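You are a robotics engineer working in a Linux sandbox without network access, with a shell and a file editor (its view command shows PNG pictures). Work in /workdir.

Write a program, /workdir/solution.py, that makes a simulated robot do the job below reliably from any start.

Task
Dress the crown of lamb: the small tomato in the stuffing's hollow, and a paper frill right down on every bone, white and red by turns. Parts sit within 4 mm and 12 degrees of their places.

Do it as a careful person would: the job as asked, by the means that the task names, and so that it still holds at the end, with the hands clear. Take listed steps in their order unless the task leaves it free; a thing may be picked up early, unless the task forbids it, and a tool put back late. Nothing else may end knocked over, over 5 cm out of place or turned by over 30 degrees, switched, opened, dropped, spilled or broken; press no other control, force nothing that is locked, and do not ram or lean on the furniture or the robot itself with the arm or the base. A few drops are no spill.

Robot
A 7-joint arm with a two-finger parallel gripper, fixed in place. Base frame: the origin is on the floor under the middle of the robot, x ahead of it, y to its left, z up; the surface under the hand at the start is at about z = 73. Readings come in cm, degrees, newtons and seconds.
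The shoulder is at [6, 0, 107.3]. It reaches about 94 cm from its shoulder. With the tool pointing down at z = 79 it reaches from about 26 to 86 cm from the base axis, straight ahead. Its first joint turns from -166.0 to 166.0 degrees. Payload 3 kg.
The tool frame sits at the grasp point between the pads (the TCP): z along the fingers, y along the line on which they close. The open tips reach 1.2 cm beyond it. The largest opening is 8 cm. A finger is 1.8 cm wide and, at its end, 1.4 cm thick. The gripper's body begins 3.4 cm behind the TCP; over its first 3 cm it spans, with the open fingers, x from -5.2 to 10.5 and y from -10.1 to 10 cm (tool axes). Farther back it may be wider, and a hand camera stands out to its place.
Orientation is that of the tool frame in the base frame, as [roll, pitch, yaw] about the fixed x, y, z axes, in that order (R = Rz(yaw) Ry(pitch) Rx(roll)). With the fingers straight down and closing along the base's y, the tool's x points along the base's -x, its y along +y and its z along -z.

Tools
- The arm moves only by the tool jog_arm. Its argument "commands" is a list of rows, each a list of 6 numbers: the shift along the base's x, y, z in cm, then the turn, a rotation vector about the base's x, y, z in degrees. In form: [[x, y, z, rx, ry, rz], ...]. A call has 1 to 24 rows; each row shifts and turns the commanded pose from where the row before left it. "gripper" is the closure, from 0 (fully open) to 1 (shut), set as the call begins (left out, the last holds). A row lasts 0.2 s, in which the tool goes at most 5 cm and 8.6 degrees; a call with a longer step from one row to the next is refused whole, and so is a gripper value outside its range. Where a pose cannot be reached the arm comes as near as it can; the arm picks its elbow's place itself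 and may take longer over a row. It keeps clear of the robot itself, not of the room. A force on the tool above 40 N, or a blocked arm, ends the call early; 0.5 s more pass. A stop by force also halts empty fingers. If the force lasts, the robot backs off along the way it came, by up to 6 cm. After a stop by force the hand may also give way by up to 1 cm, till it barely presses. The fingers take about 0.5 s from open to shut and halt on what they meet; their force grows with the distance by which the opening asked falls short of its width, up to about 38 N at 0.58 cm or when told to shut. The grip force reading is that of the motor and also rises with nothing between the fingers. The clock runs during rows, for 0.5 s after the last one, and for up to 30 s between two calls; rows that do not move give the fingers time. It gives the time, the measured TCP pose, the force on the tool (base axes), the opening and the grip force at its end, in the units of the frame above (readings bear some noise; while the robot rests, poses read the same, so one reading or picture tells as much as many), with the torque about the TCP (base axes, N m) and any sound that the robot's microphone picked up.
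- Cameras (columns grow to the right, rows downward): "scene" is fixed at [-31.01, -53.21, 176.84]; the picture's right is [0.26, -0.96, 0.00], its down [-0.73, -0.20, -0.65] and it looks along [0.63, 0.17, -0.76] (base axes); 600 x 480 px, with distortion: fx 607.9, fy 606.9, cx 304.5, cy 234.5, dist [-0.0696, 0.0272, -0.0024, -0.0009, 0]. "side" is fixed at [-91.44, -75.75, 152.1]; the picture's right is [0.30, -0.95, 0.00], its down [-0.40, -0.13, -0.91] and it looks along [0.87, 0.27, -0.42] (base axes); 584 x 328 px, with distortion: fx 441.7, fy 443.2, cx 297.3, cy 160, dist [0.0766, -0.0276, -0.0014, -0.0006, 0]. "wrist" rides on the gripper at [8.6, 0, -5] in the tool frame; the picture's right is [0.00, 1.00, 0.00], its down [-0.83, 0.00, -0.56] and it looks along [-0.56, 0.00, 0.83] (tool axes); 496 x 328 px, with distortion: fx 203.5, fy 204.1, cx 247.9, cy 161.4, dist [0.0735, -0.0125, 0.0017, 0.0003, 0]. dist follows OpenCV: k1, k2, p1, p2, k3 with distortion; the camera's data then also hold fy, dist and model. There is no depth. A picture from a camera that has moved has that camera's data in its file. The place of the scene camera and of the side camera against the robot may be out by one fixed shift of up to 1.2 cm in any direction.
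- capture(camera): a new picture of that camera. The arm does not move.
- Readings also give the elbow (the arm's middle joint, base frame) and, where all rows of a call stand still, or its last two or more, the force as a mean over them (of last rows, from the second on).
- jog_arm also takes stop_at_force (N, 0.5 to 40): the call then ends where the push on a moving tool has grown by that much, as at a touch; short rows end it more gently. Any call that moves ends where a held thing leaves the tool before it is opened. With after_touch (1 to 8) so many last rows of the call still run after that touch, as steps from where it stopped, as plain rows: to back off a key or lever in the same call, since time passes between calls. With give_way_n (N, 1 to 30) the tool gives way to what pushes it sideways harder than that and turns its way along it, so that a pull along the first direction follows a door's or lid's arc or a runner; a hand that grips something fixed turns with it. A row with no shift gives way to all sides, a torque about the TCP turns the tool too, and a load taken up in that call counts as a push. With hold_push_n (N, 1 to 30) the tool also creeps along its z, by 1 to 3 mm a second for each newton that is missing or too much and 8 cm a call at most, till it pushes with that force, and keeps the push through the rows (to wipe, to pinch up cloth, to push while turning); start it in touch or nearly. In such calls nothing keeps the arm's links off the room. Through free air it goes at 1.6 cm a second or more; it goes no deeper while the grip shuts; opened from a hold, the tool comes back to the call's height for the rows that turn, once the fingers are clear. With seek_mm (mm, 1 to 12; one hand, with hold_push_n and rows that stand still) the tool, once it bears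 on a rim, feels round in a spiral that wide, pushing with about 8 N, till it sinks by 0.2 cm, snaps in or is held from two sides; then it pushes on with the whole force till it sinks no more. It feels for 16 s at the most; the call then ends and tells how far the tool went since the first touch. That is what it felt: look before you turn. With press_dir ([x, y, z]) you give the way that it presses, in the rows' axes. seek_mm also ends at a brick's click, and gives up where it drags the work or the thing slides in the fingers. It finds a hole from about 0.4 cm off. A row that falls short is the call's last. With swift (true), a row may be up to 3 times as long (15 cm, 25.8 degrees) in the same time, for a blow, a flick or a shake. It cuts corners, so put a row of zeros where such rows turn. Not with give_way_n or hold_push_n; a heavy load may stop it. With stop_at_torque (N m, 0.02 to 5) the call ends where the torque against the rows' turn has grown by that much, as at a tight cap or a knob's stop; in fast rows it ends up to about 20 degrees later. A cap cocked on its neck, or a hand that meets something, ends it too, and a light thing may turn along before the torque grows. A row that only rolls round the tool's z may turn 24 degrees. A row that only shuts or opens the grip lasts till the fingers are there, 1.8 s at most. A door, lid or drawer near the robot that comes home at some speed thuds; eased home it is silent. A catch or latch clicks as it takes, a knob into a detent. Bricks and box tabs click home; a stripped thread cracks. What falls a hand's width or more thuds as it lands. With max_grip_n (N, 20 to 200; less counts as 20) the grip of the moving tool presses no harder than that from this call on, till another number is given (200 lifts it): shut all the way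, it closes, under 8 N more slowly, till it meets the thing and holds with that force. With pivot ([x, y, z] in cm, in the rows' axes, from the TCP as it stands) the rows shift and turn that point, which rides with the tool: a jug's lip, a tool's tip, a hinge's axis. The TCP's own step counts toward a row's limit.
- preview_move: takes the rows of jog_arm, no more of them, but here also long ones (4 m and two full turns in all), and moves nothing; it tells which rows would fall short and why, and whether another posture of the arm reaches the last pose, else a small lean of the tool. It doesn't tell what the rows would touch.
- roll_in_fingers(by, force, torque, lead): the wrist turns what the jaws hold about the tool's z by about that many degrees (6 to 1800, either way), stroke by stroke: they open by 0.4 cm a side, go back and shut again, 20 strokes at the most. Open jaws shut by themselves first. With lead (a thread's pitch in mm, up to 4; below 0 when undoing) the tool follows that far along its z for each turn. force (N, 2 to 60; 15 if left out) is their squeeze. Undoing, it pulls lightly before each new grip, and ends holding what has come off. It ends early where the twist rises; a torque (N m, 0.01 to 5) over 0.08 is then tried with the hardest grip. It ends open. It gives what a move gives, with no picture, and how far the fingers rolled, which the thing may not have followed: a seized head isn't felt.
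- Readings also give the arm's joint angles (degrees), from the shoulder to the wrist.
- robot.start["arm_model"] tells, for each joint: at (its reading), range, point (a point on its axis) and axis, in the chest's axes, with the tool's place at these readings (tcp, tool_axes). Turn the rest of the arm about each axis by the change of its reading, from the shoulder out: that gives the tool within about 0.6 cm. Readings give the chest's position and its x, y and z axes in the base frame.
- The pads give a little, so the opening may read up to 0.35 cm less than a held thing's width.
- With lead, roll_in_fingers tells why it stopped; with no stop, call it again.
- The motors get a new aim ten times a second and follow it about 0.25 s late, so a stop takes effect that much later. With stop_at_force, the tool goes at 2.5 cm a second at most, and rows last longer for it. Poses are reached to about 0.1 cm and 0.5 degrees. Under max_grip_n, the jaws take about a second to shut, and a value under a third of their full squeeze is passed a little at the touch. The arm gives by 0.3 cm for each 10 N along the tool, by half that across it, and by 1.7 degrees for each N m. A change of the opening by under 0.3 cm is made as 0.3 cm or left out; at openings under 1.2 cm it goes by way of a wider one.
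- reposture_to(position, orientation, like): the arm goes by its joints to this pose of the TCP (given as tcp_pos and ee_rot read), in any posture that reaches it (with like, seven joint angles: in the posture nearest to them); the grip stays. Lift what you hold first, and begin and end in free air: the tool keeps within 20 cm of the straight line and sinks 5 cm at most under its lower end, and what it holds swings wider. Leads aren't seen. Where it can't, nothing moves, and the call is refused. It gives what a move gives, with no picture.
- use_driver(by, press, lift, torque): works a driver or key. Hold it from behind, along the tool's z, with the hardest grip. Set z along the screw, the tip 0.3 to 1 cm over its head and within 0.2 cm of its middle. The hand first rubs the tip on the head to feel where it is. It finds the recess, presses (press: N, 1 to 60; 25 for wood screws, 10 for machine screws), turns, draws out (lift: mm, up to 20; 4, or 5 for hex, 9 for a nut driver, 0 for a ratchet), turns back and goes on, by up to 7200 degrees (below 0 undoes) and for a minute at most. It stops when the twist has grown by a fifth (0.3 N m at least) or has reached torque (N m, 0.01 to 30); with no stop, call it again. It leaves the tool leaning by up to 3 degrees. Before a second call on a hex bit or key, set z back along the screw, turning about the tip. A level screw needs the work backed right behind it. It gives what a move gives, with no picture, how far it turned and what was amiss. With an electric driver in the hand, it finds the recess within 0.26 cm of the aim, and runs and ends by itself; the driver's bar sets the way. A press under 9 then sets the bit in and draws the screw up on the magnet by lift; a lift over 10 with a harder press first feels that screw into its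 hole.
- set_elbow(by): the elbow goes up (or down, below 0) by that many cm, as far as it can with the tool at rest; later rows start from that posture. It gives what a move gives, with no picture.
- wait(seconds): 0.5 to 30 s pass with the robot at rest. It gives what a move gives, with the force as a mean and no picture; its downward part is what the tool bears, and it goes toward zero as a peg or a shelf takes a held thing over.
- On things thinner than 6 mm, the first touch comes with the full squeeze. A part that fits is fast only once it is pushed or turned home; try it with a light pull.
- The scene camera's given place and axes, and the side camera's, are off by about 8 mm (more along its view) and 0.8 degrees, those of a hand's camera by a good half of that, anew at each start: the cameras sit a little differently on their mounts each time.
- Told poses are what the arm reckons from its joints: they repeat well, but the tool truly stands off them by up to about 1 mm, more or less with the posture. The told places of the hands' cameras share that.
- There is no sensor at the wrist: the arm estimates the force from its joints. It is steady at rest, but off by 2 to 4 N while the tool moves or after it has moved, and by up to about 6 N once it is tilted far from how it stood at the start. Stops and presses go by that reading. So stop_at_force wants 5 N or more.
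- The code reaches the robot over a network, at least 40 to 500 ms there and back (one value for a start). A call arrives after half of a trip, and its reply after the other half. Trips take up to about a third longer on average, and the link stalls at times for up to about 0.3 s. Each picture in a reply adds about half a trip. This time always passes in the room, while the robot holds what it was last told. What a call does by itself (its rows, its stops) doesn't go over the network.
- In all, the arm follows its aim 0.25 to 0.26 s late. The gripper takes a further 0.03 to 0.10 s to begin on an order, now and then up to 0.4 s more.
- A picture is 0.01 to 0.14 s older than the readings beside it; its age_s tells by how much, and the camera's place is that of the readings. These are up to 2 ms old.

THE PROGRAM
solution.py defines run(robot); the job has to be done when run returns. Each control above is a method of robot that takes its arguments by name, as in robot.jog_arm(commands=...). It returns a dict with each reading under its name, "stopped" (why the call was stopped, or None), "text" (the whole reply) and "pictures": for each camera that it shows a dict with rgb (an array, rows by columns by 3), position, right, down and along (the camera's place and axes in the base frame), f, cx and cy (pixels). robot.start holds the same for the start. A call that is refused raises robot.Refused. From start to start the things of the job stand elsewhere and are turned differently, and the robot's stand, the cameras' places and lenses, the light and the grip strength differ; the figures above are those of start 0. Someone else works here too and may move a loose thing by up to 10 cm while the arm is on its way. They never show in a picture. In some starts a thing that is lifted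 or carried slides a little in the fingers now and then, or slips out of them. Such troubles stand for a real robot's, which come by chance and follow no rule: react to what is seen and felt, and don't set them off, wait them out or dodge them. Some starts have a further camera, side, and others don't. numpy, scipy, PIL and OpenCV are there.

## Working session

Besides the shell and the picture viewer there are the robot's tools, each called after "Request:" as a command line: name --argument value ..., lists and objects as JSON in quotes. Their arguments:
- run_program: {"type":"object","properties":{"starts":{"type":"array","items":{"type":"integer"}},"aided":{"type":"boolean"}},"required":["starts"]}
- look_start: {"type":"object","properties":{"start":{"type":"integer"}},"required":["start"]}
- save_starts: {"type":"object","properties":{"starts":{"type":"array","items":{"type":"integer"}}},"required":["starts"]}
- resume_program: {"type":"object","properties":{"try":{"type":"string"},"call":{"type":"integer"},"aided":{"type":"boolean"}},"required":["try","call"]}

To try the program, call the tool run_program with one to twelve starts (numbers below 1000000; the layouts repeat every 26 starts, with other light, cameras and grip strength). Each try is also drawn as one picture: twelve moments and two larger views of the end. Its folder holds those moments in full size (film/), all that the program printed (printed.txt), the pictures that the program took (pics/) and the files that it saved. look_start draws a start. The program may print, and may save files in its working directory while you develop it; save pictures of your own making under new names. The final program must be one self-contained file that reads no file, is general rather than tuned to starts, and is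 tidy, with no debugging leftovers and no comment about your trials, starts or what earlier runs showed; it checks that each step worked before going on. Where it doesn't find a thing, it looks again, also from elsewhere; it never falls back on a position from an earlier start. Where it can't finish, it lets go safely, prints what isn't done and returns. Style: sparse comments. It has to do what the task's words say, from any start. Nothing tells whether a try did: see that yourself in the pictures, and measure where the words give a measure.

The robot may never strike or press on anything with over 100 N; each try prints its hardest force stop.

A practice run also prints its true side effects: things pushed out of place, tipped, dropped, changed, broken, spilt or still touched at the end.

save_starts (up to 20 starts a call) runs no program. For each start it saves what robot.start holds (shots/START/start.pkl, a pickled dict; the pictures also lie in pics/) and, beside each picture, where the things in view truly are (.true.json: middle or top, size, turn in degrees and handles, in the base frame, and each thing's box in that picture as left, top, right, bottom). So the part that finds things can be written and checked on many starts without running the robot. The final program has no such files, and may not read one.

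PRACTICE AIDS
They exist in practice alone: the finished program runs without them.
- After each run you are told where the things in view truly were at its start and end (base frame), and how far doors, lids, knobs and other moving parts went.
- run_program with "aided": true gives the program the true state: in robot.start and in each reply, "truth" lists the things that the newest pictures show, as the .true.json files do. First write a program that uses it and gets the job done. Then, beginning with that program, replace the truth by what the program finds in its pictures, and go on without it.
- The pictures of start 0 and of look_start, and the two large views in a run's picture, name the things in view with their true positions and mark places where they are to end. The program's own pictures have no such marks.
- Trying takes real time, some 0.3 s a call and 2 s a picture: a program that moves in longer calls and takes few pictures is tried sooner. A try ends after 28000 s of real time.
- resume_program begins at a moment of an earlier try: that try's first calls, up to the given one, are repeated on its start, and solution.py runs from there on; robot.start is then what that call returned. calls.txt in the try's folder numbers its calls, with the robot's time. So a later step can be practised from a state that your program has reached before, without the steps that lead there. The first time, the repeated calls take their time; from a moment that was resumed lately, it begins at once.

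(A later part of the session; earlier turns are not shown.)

```bash
cd /workdir && ls -la . src dev && wc -l src/*.py && cat build.py lib.py && cat src/a_geom.py src/b_view.py
```

```text
.:
total 184
drwxr-xr-x 10 agent agent  4096 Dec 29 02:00 .
drwxr-xr-x 22 root  root   4096 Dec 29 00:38 ..
-rw-r--r--  1 agent agent   223 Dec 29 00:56 build.py
-rw-r--r--  1 agent agent  4226 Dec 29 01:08 calib.pkl
-rw-r--r--  1 agent agent  2708 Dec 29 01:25 data.py
drwxr-xr-x  2 agent agent  4096 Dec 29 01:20 dev
-rw-r--r--  1 agent agent  1560 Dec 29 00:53 lay.py
-rw-r--r--  1 agent agent   147 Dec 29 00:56 lib.py
-rw-r--r--  1 agent agent   552 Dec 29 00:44 mont.py
drwxr-xr-x  2 agent agent  4096 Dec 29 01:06 old
-rw-r--r--  1 agent agent   136 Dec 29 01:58 p1.txt
-rw-r--r--  1 agent agent   196 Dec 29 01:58 p2.txt
drwxr-xr-x  2 agent agent  4096 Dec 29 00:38 pics
drwxr-xr-x 43 agent agent  4096 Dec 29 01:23 runs
drwxr-xr-x 62 agent agent  4096 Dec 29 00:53 shots
-rw-r--r--  1 agent agent 49412 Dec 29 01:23 solution.py
drwxr-xr-x  2 agent agent  4096 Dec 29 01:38 src
drwxr-xr-x  3 agent agent  4096 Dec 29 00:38 start0
-rw-r--r--  1 agent agent   642 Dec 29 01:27 t_board.py
-rw-r--r--  1 agent agent   216 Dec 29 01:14 t_col.py
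-rw-r--r--  1 agent agent   867 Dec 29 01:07 t_crown.py
-rw-r--r--  1 agent agent  1290 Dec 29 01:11 t_fr.py
-rw-r--r--  1 agent agent  2615 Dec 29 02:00 t_plan.py
-rw-r--r--  1 agent agent   942 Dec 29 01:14 t_room.py
-rw-r--r--  1 agent agent   626 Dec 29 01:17 t_room2.py
-rw-r--r--  1 agent agent  1235 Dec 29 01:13 t_shape.py
-rw-r--r--  1 agent agent   341 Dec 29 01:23 t_st.py
-rw-r--r--  1 agent agent  1801 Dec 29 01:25 t_stereo.py
-rw-r--r--  1 agent agent  1874 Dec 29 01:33 t_stock.py
-rw-r--r--  1 agent agent  1676 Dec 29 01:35 t_white.py
-rw-r--r--  1 agent agent  1919 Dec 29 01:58 t_why.py
-rw-r--r--  1 agent agent   640 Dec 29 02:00 t_x.py
drwxr-xr-x  2 agent agent  4096 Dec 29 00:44 v

dev:
total 36
drwxr-xr-x  2 agent agent 4096 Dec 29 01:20 .
drwxr-xr-x 10 agent agent 4096 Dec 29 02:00 ..
-rw-r--r--  1 agent agent 1546 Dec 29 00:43 base.py
-rw-r--r--  1 agent agent 1576 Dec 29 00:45 cam.py
-rw-r--r--  1 agent agent 2808 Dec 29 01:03 collect.py
-rw-r--r--  1 agent agent 1670 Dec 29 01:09 devbase.py
-rw-r--r--  1 agent agent  460 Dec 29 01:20 spy.py
-rw-r--r--  1 agent agent  353 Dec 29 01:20 survey.py
-rw-r--r--  1 agent agent  808 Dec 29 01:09 wall.py

src:
total 100
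drwxr-xr-x  2 agent agent  4096 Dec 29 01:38 .
drwxr-xr-x 10 agent agent  4096 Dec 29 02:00 ..
-rw-r--r--  1 agent agent  3962 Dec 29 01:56 a_geom.py
-rw-r--r--  1 agent agent  7744 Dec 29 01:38 b_view.py
-rw-r--r--  1 agent agent  7410 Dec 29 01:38 c_crown.py
-rw-r--r--  1 agent agent  9640 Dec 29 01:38 d_things.py
-rw-r--r--  1 agent agent  7421 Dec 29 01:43 e_room.py
-rw-r--r--  1 agent agent  4113 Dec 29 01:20 f_chain.py
-rw-r--r--  1 agent agent  4617 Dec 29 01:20 g_space.py
-rw-r--r--  1 agent agent  4601 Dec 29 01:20 h_arm.py
-rw-r--r--  1 agent agent 12969 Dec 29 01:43 i_scene.py
-rw-r--r--  1 agent agent  8299 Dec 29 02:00 j_plan.py
  117 src/a_geom.py
  147 src/b_view.py
  148 src/c_crown.py
  197 src/d_things.py
  143 src/e_room.py
   77 src/f_chain.py
   83 src/g_space.py
   97 src/h_arm.py
  238 src/i_scene.py
  156 src/j_plan.py
 1403 total
import glob,sys
def source(extra=()):
    return ''.join(open(f).read() for f in sorted(glob.glob('/workdir/src/*.py'))+list(extra))
if __name__=='__main__':
    open('/workdir/solution.py','w').write(source(sys.argv[1:]))
import build as _b, pickle, glob, os, time, sys
open('/tmp/sol_lib.py','w').write(_b.source())
exec(compile(_b.source(),'/tmp/sol_lib.py','exec'))
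"""Dress a crown of lamb: the tomato into the hollow, then white and red frills on alternate bones.

Lengths are in cm and angles in degrees, in the base frame unless said otherwise.
"""
import cv2
import numpy as np
from scipy import ndimage as ndi
from scipy.optimize import linear_sum_assignment
from scipy.spatial import cKDTree
from scipy.spatial.distance import cdist
from scipy.spatial.transform import Rotation

TABLE = 73.0
UP = np.array([0.0, 0.0, 1.0])

# Sizes of the things; heights are over the table.
PLATTER_RADIUS, PLATTER_RIM = 13.0, 2.0
BONE_RING, BONE_TOP, BONE_LEAN, BONE_RADIUS = 8.35, 14.32, 16.0, 0.46
FRILL_LENGTH, TUBE_RADIUS, HEAD_RADIUS, HEAD_AT, SEAT_DEPTH = 4.8, 0.78, 1.28, 4.0, 3.05
LYING_SLOPE = 7.0
TOMATO_RADIUS, TOMATO_MIDDLE, HOLLOW = 2.25, 1.8, 9.1
BOARD_HALF, BOARD_TOP, PEG_TOP = np.array([11.5, 8.25]), 1.0, 2.6
PEG_GRID = np.array([[x, y] for x in (-8.7, -2.9, 2.9, 8.7) for y in (-5.6, 0.0, 5.6)])
CLUTTER_HEIGHT, WALL_GAP = 17.0, 1.0
COLOURS = ('tomato', 'white', 'red')
LIFT, DROP = 7.0, 0.2

# The hand as boxes in the tool frame, by lowest and highest corner; a finger's y counts from its pad.
FINGER_BOXES = np.array([[[-0.9, 0.0, -0.9], [0.9, 1.45, 1.2]], [[-0.95, 0.3, -1.6], [0.95, 1.9, -0.9]],
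                         [[-1.0, 0.6, -2.3], [1.0, 2.3, -1.6]], [[-1.1, 0.8, -4.2], [1.1, 2.65, -2.3]]])
HAND_BOXES = np.array([[[-2.1, -10.2, -5.5], [2.1, 10.2, -3.4]], [[-3.0, -10.3, -11.0], [3.0, 10.3, -5.0]],
                       [[-5.3, -1.6, -8.3], [-2.9, 1.6, -4.5]], [[7.5, -1.3, -8.5], [11.1, 1.3, -5.0]],
                       [[3.0, -1.0, -10.0], [8.3, 1.0, -7.0]], [[-4.2, -9.0, -16.0], [4.2, 10.5, -11.0]]])

# Pixels by which each colour seems to spread past its true border.
EDGE_BLEED = {'white': 0.5, 'red': -0.55, 'tomato': 0.0}


class Trouble(Exception):
    """A step could not be done."""


def norm(v):
    return np.sqrt(np.einsum('...i,...i', v, v))


def unit(v):
    v = np.asarray(v, float)
    return v / np.maximum(norm(v), 1e-9)[..., None]


def level(azimuth):
    a = np.radians(azimuth)
    return np.stack([np.cos(a), np.sin(a), np.zeros_like(a)], -1)


def bearing(v):
    return np.degrees(np.arctan2(v[..., 1], v[..., 0]))


def wrap(angle):
    return (angle + 180) % 360 - 180


def turn(rotvec):
    rotvec = np.asarray(rotvec, float)
    flat = Rotation.from_rotvec(rotvec.reshape(-1, 3), degrees=True).as_matrix()
    return flat.reshape(rotvec.shape + (3,))


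def turn_between(start, end):
    """Rotation vector that takes one orientation to another."""
    delta = end @ np.swapaxes(start, -1, -2)
    flat = Rotation.from_matrix(delta.reshape(-1, 3, 3)).as_rotvec(degrees=True)
    return flat.reshape(delta.shape[:-1])


def frame(z, x_hint):
    z, x = np.broadcast_arrays(unit(z), np.asarray(x_hint, float))
    x = unit(x - z * (x * z).sum(-1, keepdims=True))
    return np.stack([x, np.cross(z, x), z], -1)


def square_to(axis, angles):
    """Unit vectors at right angles to an axis."""
    axes = frame(axis, UP if abs(axis[2]) < 0.9 else [1.0, 0.0, 0.0])
    return level(angles) @ axes.T


def corners(boxes):
    return boxes[..., np.array(list(np.ndindex(2, 2, 2))), np.arange(3)]


def finger_corners(gap):
    one = corners(FINGER_BOXES) + [0, gap / 2, 0]
    return np.concatenate([one, one * [1, -1, 1]])


def grid(*spans):
    return np.stack(np.meshgrid(*spans, indexing='ij'), -1).reshape(-1, len(spans))


def snapped(points, step):
    """The distinct nodes of a grid that lie nearest to the points."""
    return np.unique(np.round(points / step), axis=0) * step


def away_from(points, centres, radii):
    """Distance from each point to the nearest of the balls."""
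    radii, distance = np.broadcast_to(radii, len(centres)), np.full(len(points), np.inf)
    for radius in np.unique(radii):
        distance = np.minimum(distance, cKDTree(centres[radii == radius]).query(points)[0] - radius)
    return distance


def note(*words):
    pass


def sample(image, uv):
    """Bilinear look-up at pixel coordinates of any shape."""
    flat = np.asarray(uv, np.float32).reshape(-1, 2)
    count = len(flat)
    flat = np.pad(flat, ((0, 1024 - count % 1024), (0, 0))).reshape(-1, 1024, 2)
    out = cv2.remap(image, flat, None, cv2.INTER_LINEAR, borderMode=cv2.BORDER_REPLICATE)
    return out.reshape((-1,) + image.shape[2:])[:count].reshape(np.shape(uv)[:-1] + image.shape[2:])


def blur(image, sigma):
    return cv2.GaussianBlur(np.asarray(image, np.float32), (0, 0), sigma)


class View:
    """A picture, its camera and its colour maps."""

    def __init__(self, picture):
        self.rgb = np.asarray(picture['rgb'])[..., :3]
        self.size = np.array(self.rgb.shape[1::-1])
        self.told_at = np.array(picture['position'], float)
        axes = np.column_stack([picture['right'], picture['down'], picture['along']])
        self.told_axes = Rotation.from_matrix(axes).as_matrix()
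        self.focal = np.array([picture['f'], picture.get('fy', picture['f'])], float)
        self.middle = np.array([picture['cx'], picture['cy']], float)
        self.dist = np.array(picture.get('dist', np.zeros(5)), float)
        self.correct(np.zeros(6))
        log = np.log(blur(self.rgb, 0.8) + 6)
        self.light = log.mean(-1)
        self.warm = log[..., 0] - log[..., 2]
        self.red = log[..., 0] - log[..., 1]
        self.shade = blur(np.sqrt(self.rgb), 0.7)
        self.hidden = np.zeros(self.light.shape, np.float32)

    def sort_colours(self, wood):
        """Maps from -1 to 1 that tell red, white and orange things from the wood, whose warmth is given."""
        crimson = 2 * self.red - self.warm
        reddish = cv2.dilate(crimson, np.ones((5, 5))) > 0.4
        plain = cv2.erode(np.float32((abs(self.warm - wood) < 0.27) & ~reddish), np.ones((5, 5)))
        ground = (blur(plain * self.warm, 20) + 0.002 * wood) / (blur(plain, 20) + 0.002)
        orange = cv2.morphologyEx(self.red - 0.35 * self.warm, cv2.MORPH_CLOSE, np.ones((7, 7)))
        self.tints = {'red': (crimson - 0.5) / 0.3, 'white': (ground - 0.17 - self.warm) / 0.13,
                      'tomato': (orange - 0.28) / 0.1}
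        self.colours = {name: np.clip(tint, -1, 1) for name, tint in self.tints.items()}
        self.wood = np.float32((self.warm > wood - 0.22) & (self.colours['white'] < 0) & ~reddish)
        self.rough = np.clip(blur(abs(self.light - blur(self.light, 2.5)), 1.5) / 0.035 - 1, -1, 1)

    def correct(self, mount):
        self.at = self.told_at + self.told_axes @ mount[:3]
        self.axes = self.told_axes @ turn(mount[3:])

    def project(self, points):
        local = (np.asarray(points, float) - self.at) @ self.axes
        depth = np.maximum(local[..., 2], 0.5)
        x, y = np.clip(local[..., 0] / depth, -1.6, 1.6), np.clip(local[..., 1] / depth, -1.2, 1.2)
        k1, k2, p1, p2, k3 = self.dist
        r = x * x + y * y
        gain = 1 + r * (k1 + r * (k2 + r * k3))
        u = x * gain + 2 * p1 * x * y + p2 * (r + 2 * x * x)
        v = y * gain + p1 * (r + 2 * y * y) + 2 * p2 * x * y
        return np.where(local[..., 2:] > 0.5, np.stack([u, v], -1) * self.focal + self.middle, -99.0)

    def shows(self, uv):
        inside = (uv >= 1).all(-1) & (uv <= self.size - 2).all(-1)
        return inside & (sample(self.hidden, uv) < 0.5)

    def rays(self, uv):
        uv = np.asarray(uv, float)
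        matrix = np.array([[self.focal[0], 0, self.middle[0]], [0, self.focal[1], self.middle[1]], [0, 0, 1]])
        flat = cv2.undistortPoints(uv.reshape(-1, 1, 2), matrix, self.dist).reshape(uv.shape)
        return unit(np.concatenate([flat, np.ones(uv.shape[:-1] + (1,))], -1) @ self.axes.T)

    def on_level(self, uv, height):
        rays = self.rays(uv)
        return self.at + rays * ((height - self.at[2]) / np.minimum(rays[..., 2], -1e-3))[..., None]

    def hide(self, shapes, margin):
        """Mark the pixels that convex shapes cover."""
        for shape in shapes:
            hull = cv2.convexHull(np.round(self.project(shape)).astype(np.int32))
            cv2.fillConvexPoly(self.hidden, hull, 1.0)
            cv2.polylines(self.hidden, [hull], True, 1.0, 2 * margin)

    def across(self, points, normals):
        """Pixels of outline points, the outward direction there, and pixels to the cm."""
        uv = self.project(points)
        step = (self.project(points + 0.02 * normals) - uv) / 0.02
        return uv, unit(step), norm(step)


def strongest_edges(view, points, normals, reach):
    """Near each outline point the strongest edge: its pixel, the outward direction and a weight."""
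    uv, out, scale = view.across(points, normals)
    steps = np.linspace(-1, 1, 33)
    line = uv[:, None] + (np.maximum(reach * scale, 1.5)[:, None] * steps)[..., None] * out[:, None]
    half = 0.5 * out[:, None]
    strength = norm(sample(view.shade, line + half) - sample(view.shade, line - half))
    best = np.argmax(strength * np.exp(-0.5 * steps ** 2), 1)
    usable = view.shows(line).all(1) & (best > 0) & (best < len(steps) - 1)
    return line[np.arange(len(uv)), best], out, usable * np.minimum(strength.max(1), 1)


def fit_outline(outline, values, views, reaches, prior, edges=strongest_edges):
    """Move values till outline(values, view) lies on the edges; also gives the share of points that agree."""
    for reach in reaches:
        found = [edges(view, *outline(values, view), reach) for view in views]
        weights = np.concatenate([weight for _, _, weight in found])

        def misses(trial):
            parts = [((view.project(outline(trial, view)[0]) - uv) * out).sum(1)
                     for view, (uv, out, _) in zip(views, found)]
            return np.concatenate(parts + [prior(trial)])

        miss = misses(values)
        slope = np.column_stack([(misses(values + nudge) - miss) / 0.01 for nudge in 0.01 * np.eye(len(values))])
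        step, trust = np.zeros(len(values)), np.ones(len(miss))
        for spread in np.array([8, 4, 2, 1, 1, 1]) * max(0.6, 3 * reach):
            left = (miss + slope @ step)[:len(weights)]
            trust[:len(weights)] = weights / (1 + (left / spread) ** 2)
            step = -np.linalg.solve(slope.T * trust @ slope + 1e-3 * np.eye(len(values)), slope.T * trust @ miss)
        values = values + step
    return values, (weights * (abs(left) < 1)).mean()


def raised_points(view, others):
    """Points of whatever stands over the table, from a view and others taken just beside it."""
    uv = np.stack(np.meshgrid(*(np.arange(0.0, size, 2) for size in view.size)), -1)
    rays, drop = view.rays(uv), view.at[2] - TABLE
    steps = rays / np.maximum(-rays[..., 2:], 0.05)
    falls = 1 / np.linspace(1 / (drop + 1.5), 1 / max(drop - 21, 9), 56)
    details = [other.light - blur(other.light, 3) for other in others]
    own = sample(view.light - blur(view.light, 3), uv)
    match = np.zeros((len(falls),) + own.shape, np.float32)
    for layer, fall in zip(match, falls):
        for other, detail in zip(others, details):
            there = other.project(view.at + fall * steps)
            theirs = sample(detail, there)
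            layer += other.shows(there) * blur(own * theirs, 1.6) / (blur(own ** 2 + theirs ** 2, 1.6) / 2 + 2e-4)
    match /= len(others)
    index, best = match.argmax(0), match.max(0)
    rival = np.where(abs(np.arange(len(falls))[:, None, None] - index) > 5, match, -1).max(0)
    good = (best > 0.75) & (best > rival + 0.12) & (best > match[falls > drop - 0.6].max(0) + 0.15)
    good &= view.shows(uv) & (index < len(falls) - 1) & (rays[..., 2] < -0.4)
    patches, _ = ndi.label(good)
    good &= np.bincount(patches.ravel())[patches] > 14
    return view.at + falls[index[good], None] * steps[good]
```

```bash
cd /workdir && cat src/c_crown.py src/d_things.py
```

```text
def spot_crown(view):
    """Rough place of the crown: a pale ring on darker wood, with brown meat and yellow stuffing in it."""
    x, y = np.meshgrid(np.arange(-30.0, 95), np.arange(-90.0, 91))
    spots = np.stack([x, y, np.full(x.shape, TABLE)], -1).reshape(-1, 3)
    spots = spots[(norm(spots[:, :2]) > 30) & (norm(spots[:, :2]) < 95)]
    spots = spots[view.shows(view.project(spots + 6 * UP))]
    if not len(spots):
        return None, 0.0
    toward = bearing(view.at - spots)[:, None]

    def ring(image, radius, height, angles):
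        return sample(image, view.project(spots[:, None] + radius * level(toward + angles) + height * UP))

    front, around = np.arange(-100, 101, 12.5), np.arange(0, 360, 30)
    rim = ring(view.warm, 11.6, PLATTER_RIM, front)
    outside = ring(view.warm, 16.5, 0, front)
    meat = ring(view.warm, 7.5, 4.5, front * 0.6)
    yellow = view.warm - 2 * view.red
    stuffing = np.concatenate([ring(yellow, radius, 10, around) for radius in (1.5, 3.5)], 1)
    parts = [np.clip((outside - rim) / 0.4, -1, 1).mean(1), np.clip((meat - rim) / 0.4, -1, 1).mean(1),
             np.clip((stuffing.mean(1) - ring(yellow, 7.5, 4.5, front * 0.6).mean(1)) / 0.5, -1, 1)]
    score = np.min(parts, 0) + np.mean(parts, 0)
    best = np.argmax(score)
    near = (score > score[best] - 0.1) & (norm(spots - spots[best]) < 4)
    return spots[near].mean(0), score[best] / 2


class Crown:
    """The roast with its twelve bones, and the platter under it."""

    def __init__(self, values):
        self.values = np.array(values[:5], float)
        self.middle, self.platter = np.append(values[:2], TABLE), np.append(values[3:5], TABLE)
        self.outward = level(values[2] + 30.0 * np.arange(12))
        lean = np.radians(BONE_LEAN)
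        self.axes = np.sin(lean) * self.outward + np.cos(lean) * UP
        self.tips = self.middle + BONE_RING * self.outward + BONE_TOP * UP
        self.seats = self.tips - SEAT_DEPTH * self.axes
        self.hollow = self.middle + (HOLLOW + TOMATO_MIDDLE) * UP

    def frill(self, bone, colour):
        """A frill as it sits right down on a bone."""
        return Frill(colour, self.seats[bone] + HEAD_AT * self.axes[bone], self.axes[bone])

    def balls(self):
        bones = self.tips[:, None] - np.arange(0.15, 5, 0.7)[:, None] * self.axes[:, None]
        around = level(np.arange(0.0, 360, 15))
        rim = self.platter + (PLATTER_RADIUS - 0.35) * level(np.arange(0.0, 360, 3)) + (PLATTER_RIM - 0.35) * UP
        parts = [(bones.reshape(-1, 3), 0.52), (self.middle + 5.3 * around + 4.0 * UP, 3.6),
                 (self.middle + 5.0 * around + 7.7 * UP, 2.6), (rim, 0.4)]
        return np.concatenate([centres for centres, _ in parts]), np.concatenate([[r] * len(c) for c, r in parts])

    def distance(self, points):
        """Distance from the platter's dish and from the stuffing."""
        radius, height = norm((points - self.platter)[..., :2]), points[..., 2] - TABLE
        dish = np.clip(PLATTER_RIM - 0.4 * (PLATTER_RADIUS - radius), 0.7, PLATTER_RIM)
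        return np.minimum(np.maximum(radius - PLATTER_RADIUS, height - dish), np.maximum(radius - 6, height - 10))

    def hides(self, eye, points):
        """Whether the roast's body stands between the eye and each point."""
        rays = eye - points
        rise = np.maximum(rays[..., 2], 1e-3)
        hidden = np.zeros(rise.shape, bool)
        for height, radius in ((3, 8.4), (5, 8.6), (7, 8.0), (9, 7.4), (10.5, 7.2)):
            share = (TABLE + height - points[..., 2]) / rise
            hidden |= (share > 0) & (norm((points + share[..., None] * rays - self.middle)[..., :2]) < radius)
        return hidden

    def bone_outline(self, eye, bones=slice(None)):
        tips, axes = self.tips[bones], self.axes[bones]
        side = unit(np.cross(axes, tips - eye))
        over = np.cross(side, axes)
        points, normals = [], []
        for depth in np.linspace(0.5, 3.5, 6):
            for normal in (side, -side):
                points.append(tips - depth * axes + BONE_RADIUS * normal)
                normals.append(normal)
        for angle in (-0.5, 0, 0.5):
            normals.append(np.cos(angle) * over + np.sin(angle) * side)
            points.append(tips + 0.33 * normals[-1])
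        return np.concatenate(points), np.concatenate(normals)

    def outline(self, eye, bones=slice(None)):
        points, normals = self.bone_outline(eye, bones)
        around = level(np.arange(0.0, 360, 6))
        rim = self.platter + PLATTER_RADIUS * around + PLATTER_RIM * UP
        return np.concatenate([points, rim]), np.concatenate([normals, around])


def find_platter(views, near, reach):
    """Middle of the pale disc, and how well it stands out."""
    around = level(np.arange(0.0, 360, 10))
    for step in (reach / 10, 0.25):
        spots = near + step * np.array([[x, y, 0] for x in range(-10, 11) for y in range(-10, 11)])
        total = count = 0
        for view in views:
            inner, outer = (view.project(spots[:, None] + (PLATTER_RADIUS + shift) * around + PLATTER_RIM * UP)
                            for shift in (-0.4 - step, 0.4 + step))
            seen = view.shows(inner) & view.shows(outer)
            contrast = np.clip((sample(view.warm, outer) - sample(view.warm, inner)) / 0.3, -1, 1)
            total, count = total + (seen * contrast).sum(1), count + seen.sum(1)
        score = total / (count + 6)
        near = spots[np.argmax(score)]
    return near, score.max()


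def find_bones(views, platter, bones=slice(None), phases=np.arange(0, 30, 1.5), offset=np.zeros(2)):
    """The turn of the crown at which most edges run along its bones."""
    def strength(crown):
        total = 0
        for view in views:
            uv, out, scale = view.across(*crown.bone_outline(view.at, bones))
            step = 0.2 * scale[:, None] * out
            change = norm(sample(view.shade, uv + step) - sample(view.shade, uv - step))
            total += (np.minimum(change, 3) * view.shows(uv)).sum()
        return total

    shifts = [np.array([x, y]) for x in (-0.4, 0, 0.4) for y in (-0.4, 0, 0.4)]
    return max((Crown([*(platter[:2] + offset + shift), phase, *platter[:2]]) for phase in phases for shift in shifts),
               key=strength)


def calibrate(views, platter):
    """Fit the crown and the mount of the hand's camera together, beginning with the platter's rim."""
    def outline(values, view, bones=slice(None)):
        view.correct(values[5:])
        return Crown(values).outline(view.at, bones)

    def prior(values):
        return values[5:] * 1.5

    values = np.concatenate([platter[:2], [0], platter[:2], np.zeros(6)])
    values, _ = fit_outline(lambda values, view: outline(values, view, slice(0)), values, views, (1, 0.7, 0.4, 0.3), prior)
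    for view in views:
        view.correct(values[5:])
    values[:5] = find_bones(views, np.append(values[3:5], TABLE)).values
    values, share = fit_outline(outline, values, views, (0.45, 0.3, 0.3, 0.2, 0.12), prior)
    for view in views:
        view.correct(values[5:])
    return Crown(values), values[5:], share


def wood_warmth(views, crown):
    ring = crown.platter + np.array([15.0, 17, 19])[:, None, None] * level(np.arange(0.0, 360, 5))
    values = [sample(view.warm, uv)[view.shows(uv)] for view in views for uv in [view.project(ring)]]
    return float(np.percentile(np.concatenate(values), 55))


def colour_edges(colour):
    """An edge finder for the border of a thing of this colour."""
    def edges(view, points, normals, reach):
        uv, out, scale = view.across(points, normals)
        steps = np.linspace(-1, 1, 33)
        line = uv[:, None] + (np.maximum(reach * scale, 2)[:, None] * steps)[..., None] * out[:, None]
        tint, half = np.clip(view.tints[colour], -2.5, 2.5), 0.8 * out[:, None]
        fall = sample(tint, line - half) - sample(tint, line + half)
        best = np.argmax(fall * np.exp(-0.5 * steps ** 2), 1)
        edge = line[np.arange(len(uv)), best]
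        inner, outer = (sample(view.colours[colour], edge + shift * out) for shift in (-2.5, 2.5))
        usable = view.shows(line).all(1) & (best > 0) & (best < len(steps) - 1)
        return edge - EDGE_BLEED[colour] * out, out, usable * np.clip(np.minimum(inner + 0.3, 0.5 - outer), 0, 1)
    return edges


def spheroid_outline(middle, axis, radius, half_height, eye, count):
    normals = square_to(unit(middle - eye), np.arange(count) * 360 / count)
    stretched = radius ** 2 * normals + (half_height ** 2 - radius ** 2) * np.outer(normals @ axis, axis)
    return middle + stretched / np.sqrt((stretched * normals).sum(1))[:, None], normals


class Frill:
    """A paper tube with a ruffled head; the axis runs from the open foot to the head."""

    def __init__(self, colour, head, axis):
        self.colour, self.head, self.axis = colour, np.array(head, float), unit(axis)
        self.foot = self.head - HEAD_AT * self.axis
        self.middle = self.at(FRILL_LENGTH / 2)
        self.upright, self.sure = self.axis[2] > 0.999, False

    def put(self, head, axis):
        return Frill(self.colour, head, axis)

    def at(self, height):
        return self.foot + np.multiply.outer(height, self.axis)

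    def balls(self):
        rim = self.at(HEAD_AT + 0.1) + 0.62 * square_to(self.axis, np.arange(0.0, 360, 45))
        return np.concatenate([self.at(np.array([0.5, 1.3, 2.1, 2.9])), rim]), np.repeat([0.85, 0.72], [4, 8])

    def outline(self, eye):
        side = unit(np.cross(self.axis, self.middle - eye))
        over = np.cross(side, self.axis)
        points, normals = map(list, spheroid_outline(self.at(3.92), self.axis, 1.21, 0.96, eye, 20))
        for normal in (side, -side):
            points += list(self.at(np.linspace(0.3, 2.7, 6)) + TUBE_RADIUS * normal)
            normals += [normal] * 6
        away = -np.sign(self.axis @ (eye - self.foot)) * np.sign(over @ (self.foot - eye))
        for angle in np.linspace(-0.9, 0.9, 5):
            spoke = away * np.cos(angle) * over + np.sin(angle) * side
            rim = np.cross(np.cross(self.axis, spoke), self.foot - eye)
            points.append(self.at(0.1) + TUBE_RADIUS * spoke)
            normals.append(unit(rim) * np.sign(rim @ (spoke - self.axis)))
        return np.array(points), np.array(normals)

    def inside(self):
        """Points well within the head and the tube."""
        head = self.at(3.85) + 0.7 * square_to(self.axis, np.arange(0.0, 360, 36))
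        return np.concatenate([head, self.at(np.linspace(0.6, 2.8, 5))])

    def fitted(self, views, reaches, resting=False):
        """The frill as the views show it; a resting one keeps its height and its slope."""
        sides = square_to(self.axis, np.array([0.0, 90]))
        stiffness = [1, 1, 300, 300, 300 if self.upright else 1] if resting else 1

        def moved(values):
            return Frill(self.colour, self.head + values[:3], self.axis + values[3:] @ sides / HEAD_AT)

        values, share = fit_outline(lambda values, view: moved(values).outline(view.at), np.zeros(5), views, reaches,
                                    lambda values: values * stiffness, colour_edges(self.colour))
        return moved(values), share

    def rests(self, floor):
        """The frill standing, and lying, on a floor of this height."""
        sloped = np.cos(np.radians(LYING_SLOPE)) * level(bearing(self.axis)) + np.sin(np.radians(LYING_SLOPE)) * UP
        return [Frill(self.colour, [*self.head[:2], floor + height], axis)
                for height, axis in ((HEAD_AT, UP), (HEAD_RADIUS, sloped))]


class Tomato:
    colour, axis, upright, sure = 'tomato', UP, True, False

    def __init__(self, middle):
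        self.middle = self.head = np.array(middle, float)

    def put(self, middle, _axis):
        return Tomato(middle)

    def balls(self):
        return self.middle + 0.5 * level(np.arange(0.0, 360, 60)), np.full(6, 1.85)

    def outline(self, eye):
        return spheroid_outline(self.middle + 0.17 * UP, UP, TOMATO_RADIUS, TOMATO_MIDDLE, eye, 32)

    def inside(self):
        return self.middle + 1.5 * level(np.arange(0.0, 360, 30))

    def fitted(self, views, reaches, resting=False):
        stiffness = [1, 1, 300 if resting else 1]
        values, share = fit_outline(lambda values, view: Tomato(values).outline(view.at), self.middle, views, reaches,
                                    lambda values: (values - self.middle) * stiffness, colour_edges(self.colour))
        return Tomato(values), share


def showing(thing, views, crown):
    """The views in which the whole thing should be seen."""
    points = thing.inside()
    return [view for view in views
            if view.shows(view.project(points)).all() and not crown.hides(view.at, points).any()]


def filled(thing, view):
    """From -1 to 1: how well the thing's place in the view is filled with its colour."""
    return sample(view.colours[thing.colour], view.project(thing.inside())).mean()


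def blobs(views, crown, spots, maps, radius):
    """Spots at which a ball of this radius shows in the maps, the best first; steep views count most."""
    total, count = np.zeros(len(spots)), np.zeros(len(spots))
    sizes = 3 * 1.4 ** np.arange(8)
    for view, image in zip(views, maps):
        uv = view.project(spots)
        seen = np.flatnonzero(view.shows(uv) & ~crown.hides(view.at, spots))
        pixels = radius * view.focal[0] / ((spots[seen] - view.at) @ view.axes[:, 2])
        layers = np.stack([sample(blur(image, size * 0.45), uv[seen]) for size in sizes])
        weight = unit(view.at - spots[seen])[:, 2] ** 4
        total[seen] += weight * layers[abs(np.log(pixels / sizes[:, None])).argmin(0), np.arange(len(seen))]
        count[seen] += weight
    score = total / (count + 0.4)
    spots, score = spots[score > 0.25], score[score > 0.25]
    found = []
    while len(spots) and len(found) < 40:
        found.append(spots[np.argmax(score)])
        far = norm(spots - found[-1]) > 1.6 * radius
        spots, score = spots[far], score[far]
    return found


def all_directions(count):
    index = np.arange(count) + 0.5
    height = 1 - 2 * index / count
    return level(137.508 * index) * np.sqrt(1 - height ** 2)[:, None] + np.outer(height, UP)


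def frill_at(colour, head, views, crown):
    """The frill whose tube best fits a head seen at this place."""
    axes = all_directions(500)
    axes = axes[(head[2] - HEAD_AT * axes[:, 2] > TABLE - 0.7) & (axes[:, 2] > -0.5)]
    tube = head - np.linspace(1.4, 3.7, 5)[:, None] * axes[:, None]
    total = 0
    for view in views:
        uv = view.project(tube)
        seen = view.shows(uv) & ~crown.hides(view.at, tube)
        total = total + (seen * (sample(blur(view.colours[colour], 2), uv) - 0.7)).mean(1)
    return Frill(colour, head, axes[np.argmax(total)])


def measured(thing, views, crown, board):
    """The thing fitted to the views, as resting on the table or the board where that fits as well, and its support."""
    views = [view for view in showing(thing, views, crown) if filled(thing, view) > 0]
    views = sorted(views, key=lambda view: norm(view.at - thing.middle))[:12]
    if len(views) < 2:
        return thing, 0
    thing, share = thing.fitted(views, (0.7, 0.5, 0.35, 0.25))
    if isinstance(thing, Frill):
        floor = TABLE + BOARD_TOP * bool(board and board.distance(thing.head * [1, 1, 0] + TABLE * UP) < 0)
        for rest in thing.rests(floor):
            if abs(rest.head[2] - thing.head[2]) < 0.6 and rest.axis @ thing.axis > 0.7:
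                rest, rest_share = rest.fitted(views, (0.5, 0.35, 0.25), resting=True)
                if rest_share > 0.88 * share:
                    thing, share = rest, rest_share
                    break
    rays = unit([view.at - thing.middle for view in views])
    thing.sure = thing.upright and share > 0.5 and (rays @ rays.T).min() < np.cos(np.radians(18))
    return thing, share * (np.median([filled(thing, view) for view in views]) > 0.5)


def overlap(thing, others):
    return any(away_from(thing.balls()[0], *other.balls()).min() < 0.1 for other in others)


def find_things(colour, mains, views, crown, board, spots):
    """The things of a colour with their support, the best first; the main views are searched, all are fitted to."""
    if colour == 'tomato':
        maps = [np.clip(np.minimum(view.tints['tomato'], 4 - 3 * view.tints['red']), -1, 1) for view in mains]
        found = [measured(Tomato(place), views, crown, board)
                 for place in blobs(mains, crown, spots, maps, TOMATO_RADIUS)[:3]]
    else:
        maps = [np.minimum(view.colours[colour], view.rough if colour == 'white' else 1) for view in mains]
        found = []
        for head in blobs(mains, crown, spots, maps, HEAD_RADIUS):
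            if not any(norm(head - frill.middle) < 2.4 and frill.sure for frill, _ in found):
                found.append(measured(frill_at(colour, head, mains, crown), views, crown, board))
    return sorted((pair for pair in found if pair[1] > 0.2), key=lambda pair: -pair[1])
```

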